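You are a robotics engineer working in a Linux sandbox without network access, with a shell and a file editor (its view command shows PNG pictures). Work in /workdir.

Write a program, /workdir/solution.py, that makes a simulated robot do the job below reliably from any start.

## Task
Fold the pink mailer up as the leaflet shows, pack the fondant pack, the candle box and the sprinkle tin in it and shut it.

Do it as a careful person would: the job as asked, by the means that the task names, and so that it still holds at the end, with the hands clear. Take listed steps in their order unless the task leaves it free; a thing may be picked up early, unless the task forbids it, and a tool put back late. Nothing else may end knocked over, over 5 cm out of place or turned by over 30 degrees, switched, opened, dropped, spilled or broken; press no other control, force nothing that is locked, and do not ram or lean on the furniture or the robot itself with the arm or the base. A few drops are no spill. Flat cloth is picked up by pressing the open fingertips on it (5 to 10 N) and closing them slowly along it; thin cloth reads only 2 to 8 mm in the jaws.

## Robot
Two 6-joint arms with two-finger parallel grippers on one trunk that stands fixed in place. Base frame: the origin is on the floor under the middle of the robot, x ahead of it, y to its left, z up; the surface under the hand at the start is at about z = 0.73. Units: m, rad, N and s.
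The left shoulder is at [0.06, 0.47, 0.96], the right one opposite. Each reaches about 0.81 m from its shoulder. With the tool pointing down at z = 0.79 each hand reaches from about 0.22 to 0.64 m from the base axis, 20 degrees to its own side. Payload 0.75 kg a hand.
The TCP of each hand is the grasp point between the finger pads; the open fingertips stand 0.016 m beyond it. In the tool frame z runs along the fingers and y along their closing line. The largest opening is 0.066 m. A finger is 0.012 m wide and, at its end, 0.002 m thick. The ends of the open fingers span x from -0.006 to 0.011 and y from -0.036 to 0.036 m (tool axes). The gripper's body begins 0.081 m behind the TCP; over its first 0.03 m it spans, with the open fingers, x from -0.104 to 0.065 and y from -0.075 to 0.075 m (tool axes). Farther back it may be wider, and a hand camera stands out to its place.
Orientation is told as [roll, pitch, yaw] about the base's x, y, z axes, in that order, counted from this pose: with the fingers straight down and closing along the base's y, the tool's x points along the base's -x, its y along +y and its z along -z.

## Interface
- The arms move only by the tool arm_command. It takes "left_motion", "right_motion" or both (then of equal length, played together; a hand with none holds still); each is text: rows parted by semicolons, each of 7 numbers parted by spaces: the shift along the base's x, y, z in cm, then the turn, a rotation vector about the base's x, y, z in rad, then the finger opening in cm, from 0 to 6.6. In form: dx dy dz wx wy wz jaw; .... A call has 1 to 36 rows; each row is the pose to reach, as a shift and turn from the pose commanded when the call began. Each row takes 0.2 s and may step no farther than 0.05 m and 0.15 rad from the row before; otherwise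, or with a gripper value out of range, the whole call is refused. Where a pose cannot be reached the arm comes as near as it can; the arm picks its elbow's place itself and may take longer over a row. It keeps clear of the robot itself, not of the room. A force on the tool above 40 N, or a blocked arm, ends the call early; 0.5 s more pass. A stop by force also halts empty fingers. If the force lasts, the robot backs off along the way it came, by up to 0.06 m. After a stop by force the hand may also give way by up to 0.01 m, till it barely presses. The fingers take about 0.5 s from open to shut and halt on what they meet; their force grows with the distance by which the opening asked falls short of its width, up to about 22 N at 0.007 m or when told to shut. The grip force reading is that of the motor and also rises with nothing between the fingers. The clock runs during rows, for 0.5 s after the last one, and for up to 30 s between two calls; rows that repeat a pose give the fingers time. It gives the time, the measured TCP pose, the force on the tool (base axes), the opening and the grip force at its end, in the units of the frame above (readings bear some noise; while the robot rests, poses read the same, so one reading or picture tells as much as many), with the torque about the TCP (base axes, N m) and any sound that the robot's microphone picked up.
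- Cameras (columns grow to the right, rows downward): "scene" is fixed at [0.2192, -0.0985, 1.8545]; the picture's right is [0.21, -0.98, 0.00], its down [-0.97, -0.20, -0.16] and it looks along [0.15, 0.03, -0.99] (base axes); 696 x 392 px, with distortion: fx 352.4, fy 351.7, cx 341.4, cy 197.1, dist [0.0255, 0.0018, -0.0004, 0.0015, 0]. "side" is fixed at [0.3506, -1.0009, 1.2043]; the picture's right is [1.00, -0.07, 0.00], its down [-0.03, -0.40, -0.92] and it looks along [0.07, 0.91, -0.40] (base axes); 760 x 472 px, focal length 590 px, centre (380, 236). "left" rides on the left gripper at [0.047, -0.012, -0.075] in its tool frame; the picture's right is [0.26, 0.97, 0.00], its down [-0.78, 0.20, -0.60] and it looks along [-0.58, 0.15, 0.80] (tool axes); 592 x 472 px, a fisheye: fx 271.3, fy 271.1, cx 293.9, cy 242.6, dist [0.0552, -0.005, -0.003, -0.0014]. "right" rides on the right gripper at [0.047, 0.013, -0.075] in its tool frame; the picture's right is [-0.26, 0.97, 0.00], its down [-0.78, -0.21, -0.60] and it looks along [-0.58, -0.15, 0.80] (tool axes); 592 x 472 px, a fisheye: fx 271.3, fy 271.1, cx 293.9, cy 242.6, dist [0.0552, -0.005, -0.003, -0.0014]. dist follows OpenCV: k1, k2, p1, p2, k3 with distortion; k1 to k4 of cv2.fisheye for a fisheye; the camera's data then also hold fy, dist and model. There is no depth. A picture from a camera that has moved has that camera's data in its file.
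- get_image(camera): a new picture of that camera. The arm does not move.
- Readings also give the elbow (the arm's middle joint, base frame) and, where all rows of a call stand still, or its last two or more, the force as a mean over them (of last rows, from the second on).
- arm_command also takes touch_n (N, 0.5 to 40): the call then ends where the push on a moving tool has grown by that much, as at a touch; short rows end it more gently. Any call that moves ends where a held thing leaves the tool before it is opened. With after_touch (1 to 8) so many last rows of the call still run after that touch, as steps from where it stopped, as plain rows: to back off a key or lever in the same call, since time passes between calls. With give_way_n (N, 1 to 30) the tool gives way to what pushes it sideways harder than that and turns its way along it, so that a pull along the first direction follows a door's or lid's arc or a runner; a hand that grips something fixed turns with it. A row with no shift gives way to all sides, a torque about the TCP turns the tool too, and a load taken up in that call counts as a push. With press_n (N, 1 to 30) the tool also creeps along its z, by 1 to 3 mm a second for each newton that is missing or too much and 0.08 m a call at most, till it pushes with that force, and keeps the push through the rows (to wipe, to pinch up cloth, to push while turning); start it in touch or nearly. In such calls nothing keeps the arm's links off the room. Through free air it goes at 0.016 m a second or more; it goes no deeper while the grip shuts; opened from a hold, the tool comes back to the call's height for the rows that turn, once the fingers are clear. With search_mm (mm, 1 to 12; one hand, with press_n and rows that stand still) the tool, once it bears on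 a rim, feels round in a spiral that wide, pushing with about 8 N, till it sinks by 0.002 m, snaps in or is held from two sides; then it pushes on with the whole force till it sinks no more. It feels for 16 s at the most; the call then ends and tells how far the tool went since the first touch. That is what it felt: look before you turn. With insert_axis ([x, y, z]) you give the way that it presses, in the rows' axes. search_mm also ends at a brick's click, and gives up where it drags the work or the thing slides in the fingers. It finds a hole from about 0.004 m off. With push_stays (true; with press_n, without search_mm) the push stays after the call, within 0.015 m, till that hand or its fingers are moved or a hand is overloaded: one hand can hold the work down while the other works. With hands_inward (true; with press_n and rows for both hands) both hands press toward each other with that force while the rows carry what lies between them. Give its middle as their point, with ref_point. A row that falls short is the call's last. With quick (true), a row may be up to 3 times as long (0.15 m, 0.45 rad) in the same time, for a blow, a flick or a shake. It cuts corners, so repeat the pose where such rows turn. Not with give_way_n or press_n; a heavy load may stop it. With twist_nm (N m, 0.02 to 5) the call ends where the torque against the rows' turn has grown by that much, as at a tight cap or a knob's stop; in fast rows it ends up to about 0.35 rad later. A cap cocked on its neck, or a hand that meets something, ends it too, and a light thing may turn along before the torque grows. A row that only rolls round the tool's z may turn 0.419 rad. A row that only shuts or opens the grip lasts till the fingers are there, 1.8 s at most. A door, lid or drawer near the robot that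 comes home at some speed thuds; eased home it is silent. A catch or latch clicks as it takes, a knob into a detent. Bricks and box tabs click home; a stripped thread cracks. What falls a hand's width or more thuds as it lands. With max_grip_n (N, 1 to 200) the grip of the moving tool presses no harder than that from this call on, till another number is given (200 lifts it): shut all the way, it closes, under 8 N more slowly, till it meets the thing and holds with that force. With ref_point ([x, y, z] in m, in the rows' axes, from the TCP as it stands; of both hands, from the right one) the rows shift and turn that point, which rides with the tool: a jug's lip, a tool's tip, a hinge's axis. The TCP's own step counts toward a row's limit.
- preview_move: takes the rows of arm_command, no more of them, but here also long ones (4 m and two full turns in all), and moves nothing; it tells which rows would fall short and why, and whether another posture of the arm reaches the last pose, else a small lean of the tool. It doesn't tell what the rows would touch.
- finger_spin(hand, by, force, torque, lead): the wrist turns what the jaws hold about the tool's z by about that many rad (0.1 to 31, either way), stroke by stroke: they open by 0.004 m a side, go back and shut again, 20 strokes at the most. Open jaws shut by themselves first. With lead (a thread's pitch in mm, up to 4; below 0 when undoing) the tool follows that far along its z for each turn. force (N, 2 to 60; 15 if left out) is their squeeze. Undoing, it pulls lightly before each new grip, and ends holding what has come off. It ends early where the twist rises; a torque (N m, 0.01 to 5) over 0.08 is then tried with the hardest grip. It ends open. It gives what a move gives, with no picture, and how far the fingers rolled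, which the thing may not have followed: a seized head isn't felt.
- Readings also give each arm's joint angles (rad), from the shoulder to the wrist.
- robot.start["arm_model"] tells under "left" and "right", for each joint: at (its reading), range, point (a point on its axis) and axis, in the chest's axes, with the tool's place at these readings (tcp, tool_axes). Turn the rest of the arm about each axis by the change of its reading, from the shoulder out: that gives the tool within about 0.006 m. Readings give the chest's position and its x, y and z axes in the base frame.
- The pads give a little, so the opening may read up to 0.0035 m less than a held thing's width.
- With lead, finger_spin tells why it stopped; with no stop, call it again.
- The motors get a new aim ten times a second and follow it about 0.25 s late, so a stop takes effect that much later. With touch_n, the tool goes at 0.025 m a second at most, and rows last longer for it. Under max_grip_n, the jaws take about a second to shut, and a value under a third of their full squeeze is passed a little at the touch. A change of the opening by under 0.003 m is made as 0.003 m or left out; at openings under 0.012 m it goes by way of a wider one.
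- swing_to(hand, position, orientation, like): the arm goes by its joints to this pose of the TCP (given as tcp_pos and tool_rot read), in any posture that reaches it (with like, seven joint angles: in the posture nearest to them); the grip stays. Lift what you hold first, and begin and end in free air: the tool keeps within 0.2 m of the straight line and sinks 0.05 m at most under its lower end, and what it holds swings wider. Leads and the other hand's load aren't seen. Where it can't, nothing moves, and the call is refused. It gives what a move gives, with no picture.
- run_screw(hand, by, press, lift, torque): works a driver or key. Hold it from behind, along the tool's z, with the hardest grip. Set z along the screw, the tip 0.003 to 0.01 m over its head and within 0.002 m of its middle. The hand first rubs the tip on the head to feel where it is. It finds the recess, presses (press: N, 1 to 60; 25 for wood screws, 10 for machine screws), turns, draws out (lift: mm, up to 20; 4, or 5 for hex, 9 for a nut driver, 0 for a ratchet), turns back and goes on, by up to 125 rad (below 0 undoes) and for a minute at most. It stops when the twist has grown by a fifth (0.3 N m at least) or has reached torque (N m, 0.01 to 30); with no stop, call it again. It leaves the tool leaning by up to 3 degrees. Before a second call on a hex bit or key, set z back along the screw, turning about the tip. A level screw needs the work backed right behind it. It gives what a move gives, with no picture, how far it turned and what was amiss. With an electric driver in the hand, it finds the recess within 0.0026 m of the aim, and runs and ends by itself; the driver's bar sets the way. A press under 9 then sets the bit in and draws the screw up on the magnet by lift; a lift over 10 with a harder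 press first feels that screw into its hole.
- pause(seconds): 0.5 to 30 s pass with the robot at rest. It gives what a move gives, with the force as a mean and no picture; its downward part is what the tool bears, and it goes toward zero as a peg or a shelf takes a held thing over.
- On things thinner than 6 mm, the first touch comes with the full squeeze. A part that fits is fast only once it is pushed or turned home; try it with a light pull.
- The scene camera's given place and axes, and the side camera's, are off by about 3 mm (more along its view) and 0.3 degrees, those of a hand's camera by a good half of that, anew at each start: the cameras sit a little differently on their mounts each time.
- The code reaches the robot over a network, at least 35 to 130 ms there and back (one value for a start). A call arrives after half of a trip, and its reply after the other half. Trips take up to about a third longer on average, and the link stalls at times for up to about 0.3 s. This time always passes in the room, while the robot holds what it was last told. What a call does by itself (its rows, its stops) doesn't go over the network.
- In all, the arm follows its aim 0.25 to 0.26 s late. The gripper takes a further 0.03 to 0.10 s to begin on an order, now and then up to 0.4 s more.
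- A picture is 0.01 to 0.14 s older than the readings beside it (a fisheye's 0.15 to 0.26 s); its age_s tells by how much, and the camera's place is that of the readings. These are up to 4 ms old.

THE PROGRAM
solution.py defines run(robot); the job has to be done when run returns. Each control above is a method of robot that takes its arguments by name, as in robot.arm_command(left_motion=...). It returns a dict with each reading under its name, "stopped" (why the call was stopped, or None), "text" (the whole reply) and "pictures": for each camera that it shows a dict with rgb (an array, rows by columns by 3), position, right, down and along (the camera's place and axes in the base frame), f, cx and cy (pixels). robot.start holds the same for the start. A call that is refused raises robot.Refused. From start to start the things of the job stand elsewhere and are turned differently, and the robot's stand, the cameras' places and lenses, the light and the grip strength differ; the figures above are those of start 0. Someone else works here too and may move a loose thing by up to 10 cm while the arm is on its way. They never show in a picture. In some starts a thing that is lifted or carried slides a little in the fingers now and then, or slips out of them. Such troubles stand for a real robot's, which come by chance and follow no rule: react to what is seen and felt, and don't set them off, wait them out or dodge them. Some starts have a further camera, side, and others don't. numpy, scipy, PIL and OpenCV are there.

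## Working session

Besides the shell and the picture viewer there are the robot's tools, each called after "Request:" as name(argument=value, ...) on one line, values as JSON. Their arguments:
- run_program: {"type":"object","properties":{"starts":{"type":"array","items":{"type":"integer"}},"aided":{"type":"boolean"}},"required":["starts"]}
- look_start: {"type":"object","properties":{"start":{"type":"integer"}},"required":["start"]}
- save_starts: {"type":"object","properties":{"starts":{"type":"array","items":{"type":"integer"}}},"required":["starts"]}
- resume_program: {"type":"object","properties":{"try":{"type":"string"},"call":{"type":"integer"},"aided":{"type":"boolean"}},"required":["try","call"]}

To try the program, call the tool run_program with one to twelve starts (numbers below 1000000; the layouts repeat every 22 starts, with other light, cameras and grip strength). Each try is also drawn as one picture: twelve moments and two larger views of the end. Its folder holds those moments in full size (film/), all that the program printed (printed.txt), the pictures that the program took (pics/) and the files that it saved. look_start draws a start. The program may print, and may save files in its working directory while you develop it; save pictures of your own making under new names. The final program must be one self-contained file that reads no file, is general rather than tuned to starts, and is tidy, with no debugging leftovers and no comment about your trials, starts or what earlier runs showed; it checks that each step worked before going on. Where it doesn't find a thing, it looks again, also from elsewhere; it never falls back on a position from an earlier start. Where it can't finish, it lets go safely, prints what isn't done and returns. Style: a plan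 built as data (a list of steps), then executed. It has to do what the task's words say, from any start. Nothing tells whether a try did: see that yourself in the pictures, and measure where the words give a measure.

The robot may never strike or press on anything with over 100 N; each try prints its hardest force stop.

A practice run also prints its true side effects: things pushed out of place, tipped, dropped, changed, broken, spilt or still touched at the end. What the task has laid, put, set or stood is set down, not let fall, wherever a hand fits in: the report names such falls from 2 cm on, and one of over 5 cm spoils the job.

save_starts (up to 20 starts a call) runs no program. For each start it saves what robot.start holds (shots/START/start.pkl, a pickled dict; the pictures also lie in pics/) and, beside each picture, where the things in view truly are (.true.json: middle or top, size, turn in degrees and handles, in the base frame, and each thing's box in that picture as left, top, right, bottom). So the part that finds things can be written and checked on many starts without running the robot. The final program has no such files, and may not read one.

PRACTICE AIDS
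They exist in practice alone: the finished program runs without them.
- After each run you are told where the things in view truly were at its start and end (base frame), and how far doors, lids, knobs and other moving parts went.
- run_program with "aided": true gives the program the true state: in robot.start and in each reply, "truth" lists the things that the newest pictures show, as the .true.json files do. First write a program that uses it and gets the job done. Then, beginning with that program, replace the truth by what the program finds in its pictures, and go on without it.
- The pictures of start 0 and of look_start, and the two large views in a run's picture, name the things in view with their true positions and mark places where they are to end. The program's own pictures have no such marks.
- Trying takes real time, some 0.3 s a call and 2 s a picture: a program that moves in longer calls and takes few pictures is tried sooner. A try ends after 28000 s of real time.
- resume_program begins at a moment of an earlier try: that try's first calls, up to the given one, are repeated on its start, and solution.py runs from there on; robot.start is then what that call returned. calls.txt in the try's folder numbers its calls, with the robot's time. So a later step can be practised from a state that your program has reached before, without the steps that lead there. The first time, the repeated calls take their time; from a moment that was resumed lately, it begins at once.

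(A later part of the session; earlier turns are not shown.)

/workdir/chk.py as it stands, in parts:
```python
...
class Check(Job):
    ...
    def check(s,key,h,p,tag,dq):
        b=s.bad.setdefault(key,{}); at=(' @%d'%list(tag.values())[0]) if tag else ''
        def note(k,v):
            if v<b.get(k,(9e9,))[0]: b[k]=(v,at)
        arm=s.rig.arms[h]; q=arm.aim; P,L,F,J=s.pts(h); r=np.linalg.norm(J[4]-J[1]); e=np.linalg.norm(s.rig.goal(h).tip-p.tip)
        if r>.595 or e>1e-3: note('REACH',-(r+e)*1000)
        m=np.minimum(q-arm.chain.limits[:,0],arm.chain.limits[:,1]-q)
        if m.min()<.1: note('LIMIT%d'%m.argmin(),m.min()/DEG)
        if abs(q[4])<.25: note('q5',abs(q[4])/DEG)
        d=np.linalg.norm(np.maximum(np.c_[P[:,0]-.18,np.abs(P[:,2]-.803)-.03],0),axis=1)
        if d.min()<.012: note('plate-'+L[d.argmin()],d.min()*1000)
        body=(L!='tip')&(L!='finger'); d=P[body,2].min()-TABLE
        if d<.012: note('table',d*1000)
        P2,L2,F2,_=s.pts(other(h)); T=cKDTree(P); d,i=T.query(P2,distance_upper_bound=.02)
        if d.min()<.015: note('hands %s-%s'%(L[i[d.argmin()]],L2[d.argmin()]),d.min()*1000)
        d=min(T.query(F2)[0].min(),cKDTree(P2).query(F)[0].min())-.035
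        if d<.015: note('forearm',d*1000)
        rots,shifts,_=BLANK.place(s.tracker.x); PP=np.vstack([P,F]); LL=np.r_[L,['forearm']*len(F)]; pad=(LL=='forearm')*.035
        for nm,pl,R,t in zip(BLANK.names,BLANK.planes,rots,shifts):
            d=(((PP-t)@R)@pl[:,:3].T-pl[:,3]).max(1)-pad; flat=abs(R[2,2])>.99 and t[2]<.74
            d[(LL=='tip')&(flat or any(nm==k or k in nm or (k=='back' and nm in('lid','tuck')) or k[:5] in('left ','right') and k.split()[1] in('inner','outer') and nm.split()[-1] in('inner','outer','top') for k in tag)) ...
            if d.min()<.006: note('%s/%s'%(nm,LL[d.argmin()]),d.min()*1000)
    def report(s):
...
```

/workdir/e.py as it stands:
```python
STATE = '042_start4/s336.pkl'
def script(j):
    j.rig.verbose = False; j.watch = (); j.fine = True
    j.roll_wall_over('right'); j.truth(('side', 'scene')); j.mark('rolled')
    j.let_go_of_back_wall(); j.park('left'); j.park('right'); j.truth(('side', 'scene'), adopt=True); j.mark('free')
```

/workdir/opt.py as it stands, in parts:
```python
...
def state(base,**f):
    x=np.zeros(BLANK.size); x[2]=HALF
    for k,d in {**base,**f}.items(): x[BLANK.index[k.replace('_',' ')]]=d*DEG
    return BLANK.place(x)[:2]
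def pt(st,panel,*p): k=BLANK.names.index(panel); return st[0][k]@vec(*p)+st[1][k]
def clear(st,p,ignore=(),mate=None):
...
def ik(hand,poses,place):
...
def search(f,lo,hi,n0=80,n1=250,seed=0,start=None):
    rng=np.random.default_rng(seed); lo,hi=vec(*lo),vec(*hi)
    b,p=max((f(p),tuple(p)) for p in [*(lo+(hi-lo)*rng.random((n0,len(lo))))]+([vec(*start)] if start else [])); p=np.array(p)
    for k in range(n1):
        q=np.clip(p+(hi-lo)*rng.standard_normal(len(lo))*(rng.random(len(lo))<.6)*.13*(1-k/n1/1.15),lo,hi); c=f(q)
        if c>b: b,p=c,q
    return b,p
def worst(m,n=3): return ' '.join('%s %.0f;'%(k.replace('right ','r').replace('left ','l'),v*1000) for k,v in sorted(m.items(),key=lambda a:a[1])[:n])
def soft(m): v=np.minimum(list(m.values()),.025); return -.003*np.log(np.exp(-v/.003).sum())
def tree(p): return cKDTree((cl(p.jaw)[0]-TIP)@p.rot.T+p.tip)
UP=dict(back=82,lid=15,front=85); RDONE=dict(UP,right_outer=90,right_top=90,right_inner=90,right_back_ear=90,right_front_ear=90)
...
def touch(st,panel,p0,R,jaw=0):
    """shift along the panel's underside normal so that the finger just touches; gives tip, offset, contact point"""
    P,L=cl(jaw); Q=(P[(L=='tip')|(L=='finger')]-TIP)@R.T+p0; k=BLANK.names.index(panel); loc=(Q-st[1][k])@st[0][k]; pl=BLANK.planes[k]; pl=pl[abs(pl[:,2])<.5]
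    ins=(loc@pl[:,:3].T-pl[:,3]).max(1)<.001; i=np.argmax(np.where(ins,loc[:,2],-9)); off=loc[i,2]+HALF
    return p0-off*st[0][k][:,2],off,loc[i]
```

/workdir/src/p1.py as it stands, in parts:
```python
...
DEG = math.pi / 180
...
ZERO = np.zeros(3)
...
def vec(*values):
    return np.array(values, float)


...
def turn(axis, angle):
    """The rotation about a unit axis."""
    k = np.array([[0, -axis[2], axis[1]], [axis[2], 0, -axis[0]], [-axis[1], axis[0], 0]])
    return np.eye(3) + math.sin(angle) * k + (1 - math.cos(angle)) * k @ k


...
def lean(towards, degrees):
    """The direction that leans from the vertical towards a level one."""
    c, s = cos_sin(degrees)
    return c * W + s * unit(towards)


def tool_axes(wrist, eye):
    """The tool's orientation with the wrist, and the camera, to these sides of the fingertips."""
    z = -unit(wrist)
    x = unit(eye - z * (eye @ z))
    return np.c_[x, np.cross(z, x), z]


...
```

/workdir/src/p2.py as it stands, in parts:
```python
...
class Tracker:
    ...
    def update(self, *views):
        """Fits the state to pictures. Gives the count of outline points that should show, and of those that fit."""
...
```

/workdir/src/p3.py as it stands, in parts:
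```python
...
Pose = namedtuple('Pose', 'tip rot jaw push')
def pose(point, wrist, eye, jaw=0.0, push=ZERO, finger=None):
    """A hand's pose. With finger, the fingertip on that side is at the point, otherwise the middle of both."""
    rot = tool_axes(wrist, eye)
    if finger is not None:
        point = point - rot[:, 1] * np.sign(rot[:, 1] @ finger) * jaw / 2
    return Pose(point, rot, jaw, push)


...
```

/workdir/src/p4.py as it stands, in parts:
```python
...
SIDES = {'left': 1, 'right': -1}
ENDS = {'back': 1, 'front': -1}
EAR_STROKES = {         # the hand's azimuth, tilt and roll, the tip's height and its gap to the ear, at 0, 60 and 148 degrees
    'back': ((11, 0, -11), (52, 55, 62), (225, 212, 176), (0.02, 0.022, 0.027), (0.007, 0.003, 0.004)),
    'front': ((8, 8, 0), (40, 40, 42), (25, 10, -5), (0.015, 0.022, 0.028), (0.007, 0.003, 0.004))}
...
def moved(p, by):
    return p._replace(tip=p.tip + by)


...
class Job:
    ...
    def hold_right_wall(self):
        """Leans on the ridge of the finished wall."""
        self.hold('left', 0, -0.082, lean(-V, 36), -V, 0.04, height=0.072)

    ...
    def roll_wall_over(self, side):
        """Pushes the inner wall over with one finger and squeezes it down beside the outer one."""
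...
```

```bash
cd /workdir && cat opt.py o2.py; cat o3.py | head -30
```

```text
"""stroke optimiser helpers (mailer-frame clearance + IK margins)"""
from chk import *
CL0={}
def cl(g):
    k=round(g*200)
    if k not in CL0: CL0[k]=cloud(k/200)
    return CL0[k]
def state(base,**f):
    x=np.zeros(BLANK.size); x[2]=HALF
    for k,d in {**base,**f}.items(): x[BLANK.index[k.replace('_',' ')]]=d*DEG
    return BLANK.place(x)[:2]
def pt(st,panel,*p): k=BLANK.names.index(panel); return st[0][k]@vec(*p)+st[1][k]
def clear(st,p,ignore=(),mate=None):
    P,L=cl(p.jaw); Q=(P-TIP)@p.rot.T+p.tip; fin=(L=='tip')|(L=='finger'); m={}
    for nm,pl,R,t in zip(BLANK.names,BLANK.planes,*st):
        if abs(R[2,2])>.99 and t[2]<.005: continue
        d=(((Q-t)@R)@pl[:8,:3].T-pl[:8,3]).max(1) if nm not in('tuck',) and 'wing' not in nm else (((Q-t)@R)@pl[:,:3].T-pl[:,3]).max(1)
        if nm in ignore: d=np.where(fin,1,d)
        m[nm+'/'+L[d.argmin()]]=d.min()
    m['table']=Q[~fin,2].min()-.003
    if mate is not None: m['mate']=mate.query(Q,distance_upper_bound=.03)[0].min()-.004
    return m
J=Check(.36,-.27,0)
def ik(hand,poses,place):
    ch=J.rig.arms[hand].chain; place=vec(*place)*(1,1,DEG); q=None; m={'q5':1,'lim':1,'reach':1,'plate':1}
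    for p in poses:
        p=Job.placed(J,p,place); tcp=p.tip-p.rot@TIP
        q=ch.posture(tcp,p.rot) if q is None else ch.inverse(tcp,p.rot,q,steps=12)
        if q is None: return {'unreach':-.05}
        j=ch.joints(q)[2]; Q=(cl(p.jaw)[0]-TIP)@p.rot.T+p.tip
        n={'q5':(q[4]-.2)*.08,'lim':np.minimum(q-ch.limits[:,0],ch.limits[:,1]-q).min()*.08,'reach':(.60-np.linalg.norm(j[4]-j[1]))*.7,
           'plate':np.linalg.norm(np.maximum(np.c_[Q[:,0]-.18,np.abs(Q[:,2]-.803)-.03],0),axis=1).min()-.012}
        m={k:min(m[k],n[k]) for k in m}
    return m
def search(f,lo,hi,n0=80,n1=250,seed=0,start=None):
    rng=np.random.default_rng(seed); lo,hi=vec(*lo),vec(*hi)
    b,p=max((f(p),tuple(p)) for p in [*(lo+(hi-lo)*rng.random((n0,len(lo))))]+([vec(*start)] if start else [])); p=np.array(p)
    for k in range(n1):
        q=np.clip(p+(hi-lo)*rng.standard_normal(len(lo))*(rng.random(len(lo))<.6)*.13*(1-k/n1/1.15),lo,hi); c=f(q)
        if c>b: b,p=c,q
    return b,p
def worst(m,n=3): return ' '.join('%s %.0f;'%(k.replace('right ','r').replace('left ','l'),v*1000) for k,v in sorted(m.items(),key=lambda a:a[1])[:n])
def soft(m): v=np.minimum(list(m.values()),.025); return -.003*np.log(np.exp(-v/.003).sum())
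def tree(p): return cKDTree((cl(p.jaw)[0]-TIP)@p.rot.T+p.tip)
UP=dict(back=82,lid=15,front=85); RDONE=dict(UP,right_outer=90,right_top=90,right_inner=90,right_back_ear=90,right_front_ear=90)
H2=pose(vec(-.015,-.005,.004),lean(-V,13),U,.046); MATE=tree(H2)
CFG={'right':([(.38,-.27,-5),(.38,-.27,8)],UP,None),'left':([(.31,-.115,180),(.31,-.115,193)],RDONE,MATE)}
def touch(st,panel,p0,R,jaw=0):
    """shift along the panel's underside normal so that the finger just touches; gives tip, offset, contact point"""
    P,L=cl(jaw); Q=(P[(L=='tip')|(L=='finger')]-TIP)@R.T+p0; k=BLANK.names.index(panel); loc=(Q-st[1][k])@st[0][k]; pl=BLANK.planes[k]; pl=pl[abs(pl[:,2])<.5]
    ins=(loc@pl[:,:3].T-pl[:,3]).max(1)<.001; i=np.argmax(np.where(ins,loc[:,2],-9)); off=loc[i,2]+HALF
    return p0-off*st[0][k][:,2],off,loc[i]
from opt import *
end=sys.argv[1]; t=ENDS[end]
UP.update(back=90,front=90,lid=10); RDONE.update(UP)
CFG={'right':([(.405,-.27,-4),(.405,-.27,6)],UP,None),'left':([(.315,-.115,198),(.315,-.115,207)],RDONE,MATE)}
def f(p,show=False,sides=('right','left')):
    K=np.reshape(p,(3,5)); M={}; pen=0; info=[]
    for side in sides:
        s=SIDES[side]; ear='%s %s ear'%(side,end); places,base,mate=CFG[side]; poses=[]
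        if end=='front': base={**base,side+' back ear':85,'back':78}
        for e in (0,30,60,90,120,148):
            az,le,ro,h,rho=[np.interp(e,(0,60,148),c) for c in K.T]; st=state(base,**{ear:e,end:90+ramp(e,(0,0),(25,5),(70,2),(148,-14))}); out=turn(W,-s*t*az*DEG)@(s*V); w=lean(out,le)
            R=tool_axes(w,turn(w,-s*ro*DEG)@np.cross(out,s*W)); tip,off,c=touch(st,ear,pt(st,ear,t*(.059+h),s*(.09+rho),0),R); q=Pose(tip,R,0,ZERO); poses.append(q)
            for kk,v in clear(st,q,[ear],mate).items(): M[kk]=min(M.get(kk,1),v)
            ratio=(abs(c[0])-.059)/(abs(c[1])-.09)
            pen+=.03*max(ratio-(.5 if e<50 else .75),0); info.append('o%.0f h%.0f r%.0f'%(off*1e3,(abs(c[0])-.059)*1e3,(abs(c[1])-.09)*1e3))
        for pl in places:
            for kk,v in ik('right',[moved(poses[0],-.04*poses[0].rot[:,2])]+poses,pl).items(): M[side[0]+kk]=min(M.get(side[0]+kk,1),v)
    if show: print(end,np.round(K,3).tolist(),'\n     ',worst(M,6),'\n     ',' | '.join(info[:6]))
    return soft(M)-pen/6/len(sides)-1e-5*abs(np.diff(K[:,:3],axis=0)).sum()
if end=='back': starts=[(10,48,228,.022,.046, -5,56,210,.028,.044, -18,64,184,.036,.042),(15,40,200,.018,.046, -5,52,190,.026,.044, -18,62,184,.032,.044)]
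else: starts=[(10,35,30,.018,.046, 5,45,15,.024,.044, 0,55,-5,.03,.042),(10,30,90,.018,.046, 5,35,90,.022,.044, 0,40,90,.028,.042)]
for st in starts:
    st=vec(*st); d=np.tile([25,18,40,.012,.003],3)
    f(search(f,st-d,st+d,0,420,start=list(st))[1],True); sys.stdout.flush()
from opt import *
end='back'; t=ENDS[end]
def f(p,show=False,sides=(sys.argv[1],)):
    a0,a1,l0,l1,r0,r1,h0,h1=p; M={}; pen=0; info=[]
    for side in sides:
        s=SIDES[side]; ear='%s %s ear'%(side,end); places,base,mate=CFG[side]; poses=[]
        if end=='front': base={**base,side+' back ear':85}
        for e in (0,35,70,100,125,148):
            k=e/148; az,le,ro,h=a0+(a1-a0)*k,l0+(l1-l0)*k,r0+(r1-r0)*k,h0+(h1-h0)*k; st=state(base,**{ear:e}); out=turn(W,-s*t*az*DEG)@(s*V); w=lean(out,le)
            R=tool_axes(w,turn(w,-s*ro*DEG)@np.cross(out,s*W)); tip,off,c=touch(st,ear,pt(st,ear,t*(.059+h),s*.13,0),R); q=Pose(tip,R,0,ZERO); poses.append(q)
            for kk,v in clear(st,q,[ear],mate).items(): M[kk]=min(M.get(kk,1),v)
            pen+=.1*max(abs(c[0])-.059-.045,0)+.1*max(.035-abs(c[1])+.09,0); info.append('o%.0f h%.0f r%.0f'%(off*1e3,(abs(c[0])-.059)*1e3,(abs(c[1])-.09)*1e3))
        for pl in places:
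            for kk,v in ik('right',[moved(poses[0],-.05*poses[0].rot[:,2])]+poses,pl).items(): M[side[0]+kk]=min(M.get(side[0]+kk,1),v)
    if show: print(end,np.round(p,3).tolist(),worst(M,6),'\n     ',' | '.join(info[:6]))
    return soft(M)-pen/6/len(sides)
for ro in (0,90,180,270):
  for a in ((-40,20),(-110,-40)):
    if a[0]<-50 and sys.argv[1]=='right': continue
    f(search(f,(-10,a[0],35,25,ro-50,ro-50,.02,.02),(50,a[1],80,82,ro+50,ro+50,.055,.055),60,330)[1],True); sys.stdout.flush()
```

```bash
cd /workdir && cat > o4.py <<'EOF'
from opt import *
end=sys.argv[1]; t=ENDS[end]
UP.update(back=89,front=88,lid=2); RDONE.update(UP)
MATE=tree(pose(vec(-.024,-.082,.075),lean(-V,36),-V,.036))
CFG={'left':([(.36,-.21,193),(.36,-.21,200)],RDONE,MATE)}
def f(p,show=False,sides=('left',)):
    K=np.reshape(p,(3,5)); M={}; pen=0; info=[]
    for side in sides:
        s=SIDES[side]; ear='%s %s ear'%(side,end); places,base,mate=CFG[side]; poses=[]
        if end=='front': base={**base,side+' back ear':90}
        for e in (0,30,60,90,120,150):
            az,le,ro,h,rho=[np.interp(e,(0,60,148),c) for c in K.T]; st=state(base,**{ear:e}); out=turn(W,-s*t*az*DEG)@(s*V); w=lean(out,le)
            R=tool_axes(w,turn(w,-s*ro*DEG)@np.cross(out,s*W)); tip,off,c=touch(st,ear,pt(st,ear,t*(.059+h),s*.135,0),R); q=Pose(tip,R,0,ZERO); poses.append(q)
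            for kk,v in clear(st,q,[ear],mate).items(): M[kk]=min(M.get(kk,1),v)
            ratio=(abs(c[0])-.059)/(abs(c[1])-.09)
            pen+=.03*max(ratio-.85,0); info.append('o%.0f h%.0f r%.0f'%(off*1e3,(abs(c[0])-.059)*1e3,(abs(c[1])-.09)*1e3))
        for pl in places:
            for kk,v in ik('right',[moved(poses[0],-.04*poses[0].rot[:,2])]+poses,pl).items(): M[side[0]+kk]=min(M.get(side[0]+kk,1),v)
    if show: print(end,np.round(K.T[:4],3).tolist(),'\n     ',worst(M,6),'\n     ',' | '.join(info[:6]))
    return soft(M)-pen/6/len(sides)-1e-5*abs(np.diff(K[:,:3],axis=0)).sum()
rows=np.array(EAR_STROKES[end]).T.ravel(); f(rows,True)
for st in [rows]:
    st=vec(*st); d=np.tile([22,18,40,.014,.001],3)
    for seed in (0,1): f(search(f,st-d,st+d,0,400,seed=seed,start=list(st))[1],True); sys.stdout.flush()
EOF
(python3 o4.py back > o_b.txt &  python3 o4.py front > o_f.txt; wait); cat o_b.txt o_f.txt
cat > c1.py <<'EOF'
from chk import *
for c in ((.36,-.21,190),(.36,-.21,195),(.38,-.21,192),(.38,-.21,197),(.36,-.18,195),(.38,-.18,195)):
  j=Check(*c,back=90,front=88,right_outer=90,right_top=82,right_inner=98,right_back_ear=90,right_front_ear=90,left_back_ear=90,left_front_ear=90,left_outer=47,left_top=50,left_inner=21); print(c)
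  j.hold_right_wall(); j.roll_wall_over('left')
  print({k:round(min(b[k][0] for b in j.bad.values() if k in b)) for k in {k for b in j.bad.values() for k in b} if 'tip' not in k and 'finger' not in k})
EOF
sed -i "s/self.hold('left', 0, -0.082, lean(-V, 36), -V, 0.04, height=0.072)/self.hold('left', -0.024, -0.082, lean(-V, 36), -V, 0.036, height=0.072)/" src/p4.py; sed -i 's/if d.min()<.006: note/if d.min()<(.02 if LL[d.argmin()]=="forearm" else .006): note/' chk.py; python3 c1.py
```

```text
back [[11.0, 0.0, -11.0], [52.0, 55.0, 62.0], [225.0, 212.0, 176.0], [0.02, 0.022, 0.027]] 
      lwing/rail -1; table 3; lfront ear/eye 8; back/finger 10; lwing/d405 11; lid/finger 14; 
      o8 h24 r54 | o5 h20 r48 | o3 h21 r49 | o3 h27 r41 | o4 h28 r41 | o6 h29 r42
back [[7.846, 10.724, -13.653], [53.807, 51.194, 59.924], [219.829, 207.154, 181.809], [0.013, 0.017, 0.024]] 
      lwing/d405 6; table 6; lfront ear/eye 8; back/finger 13; lid/finger 15; front/eye 17; 
      o9 h17 r53 | o5 h14 r48 | o3 h17 r50 | o4 h22 r41 | o5 h24 r41 | o6 h26 r42
back [[11.556, 13.177, -14.561], [49.61, 48.572, 58.4], [225.722, 204.532, 180.856], [0.013, 0.014, 0.024]] 
      lwing/d405 4; lfront ear/eye 6; table 10; back/finger 13; lid/finger 14; front/eye 15; 
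      o8 h17 r54 | o5 h13 r49 | o3 h17 r41 | o4 h20 r41 | o5 h23 r41 | o6 h26 r42
front [[8.0, 8.0, 0.0], [40.0, 40.0, 42.0], [25.0, 10.0, -5.0], [0.015, 0.022, 0.028]] 
      front/finger 5; lback ear/finger 8; lback ear/tip 9; lback ear/eye 17; lwing/eye 17; lid/eye 22; 
      o10 h22 r56 | o6 h20 r45 | o5 h24 r48 | o3 h25 r40 | o5 h28 r42 | o6 h30 r44
front [[8.16, 30.0, -3.332], [41.251, 44.759, 57.867], [39.973, 37.516, -1.719], [0.028, 0.025, 0.035]] 
      front/finger 12; lback ear/finger 12; lback ear/tip 14; table 22; lwing/eye 24; lid/eye 26; 
      o11 h37 r54 | o5 h29 r45 | o5 h28 r47 | o3 h28 r40 | o5 h33 r41 | o6 h37 r43
front [[11.353, 30.0, -2.953], [45.665, 50.774, 52.638], [17.559, 16.949, 7.585], [0.015, 0.028, 0.037]] 
      front/finger 11; lback ear/finger 12; lback ear/tip 15; table 22; lwing/eye 23; llim 25; 
      o9 h45 r55 | o5 h24 r47 | o3 h30 r49 | o4 h32 r40 | o5 h35 r41 | o6 h38 r43
(0.36, -0.21, 190)
{'tuck/forearm': 4}
(0.36, -0.21, 195)
{'tuck/forearm': 2}
(0.38, -0.21, 192)
{'tuck/forearm': 1}
(0.38, -0.21, 197)
{'tuck/forearm': -1}
(0.36, -0.18, 195)
{'tuck/forearm': 2}
(0.38, -0.18, 195)
{'tuck/forearm': 0}
```

```bash
cd /workdir && wc -l src/*.py e.py && cat build.sh last.sh
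```

```text
   87 src/dev.py
  223 src/p1.py
  218 src/p2.py
  232 src/p3.py
  399 src/p4.py
    5 e.py
 1164 total
cd /workdir; cat src/p1.py src/p2.py src/p3.py src/p4.py src/dev.py e.py > solution.py; python3 -m py_compile solution.py
d=$(ls -d /workdir/runs/* | sort -V | tail -1); cat $d/log.txt $d/printed.txt
```

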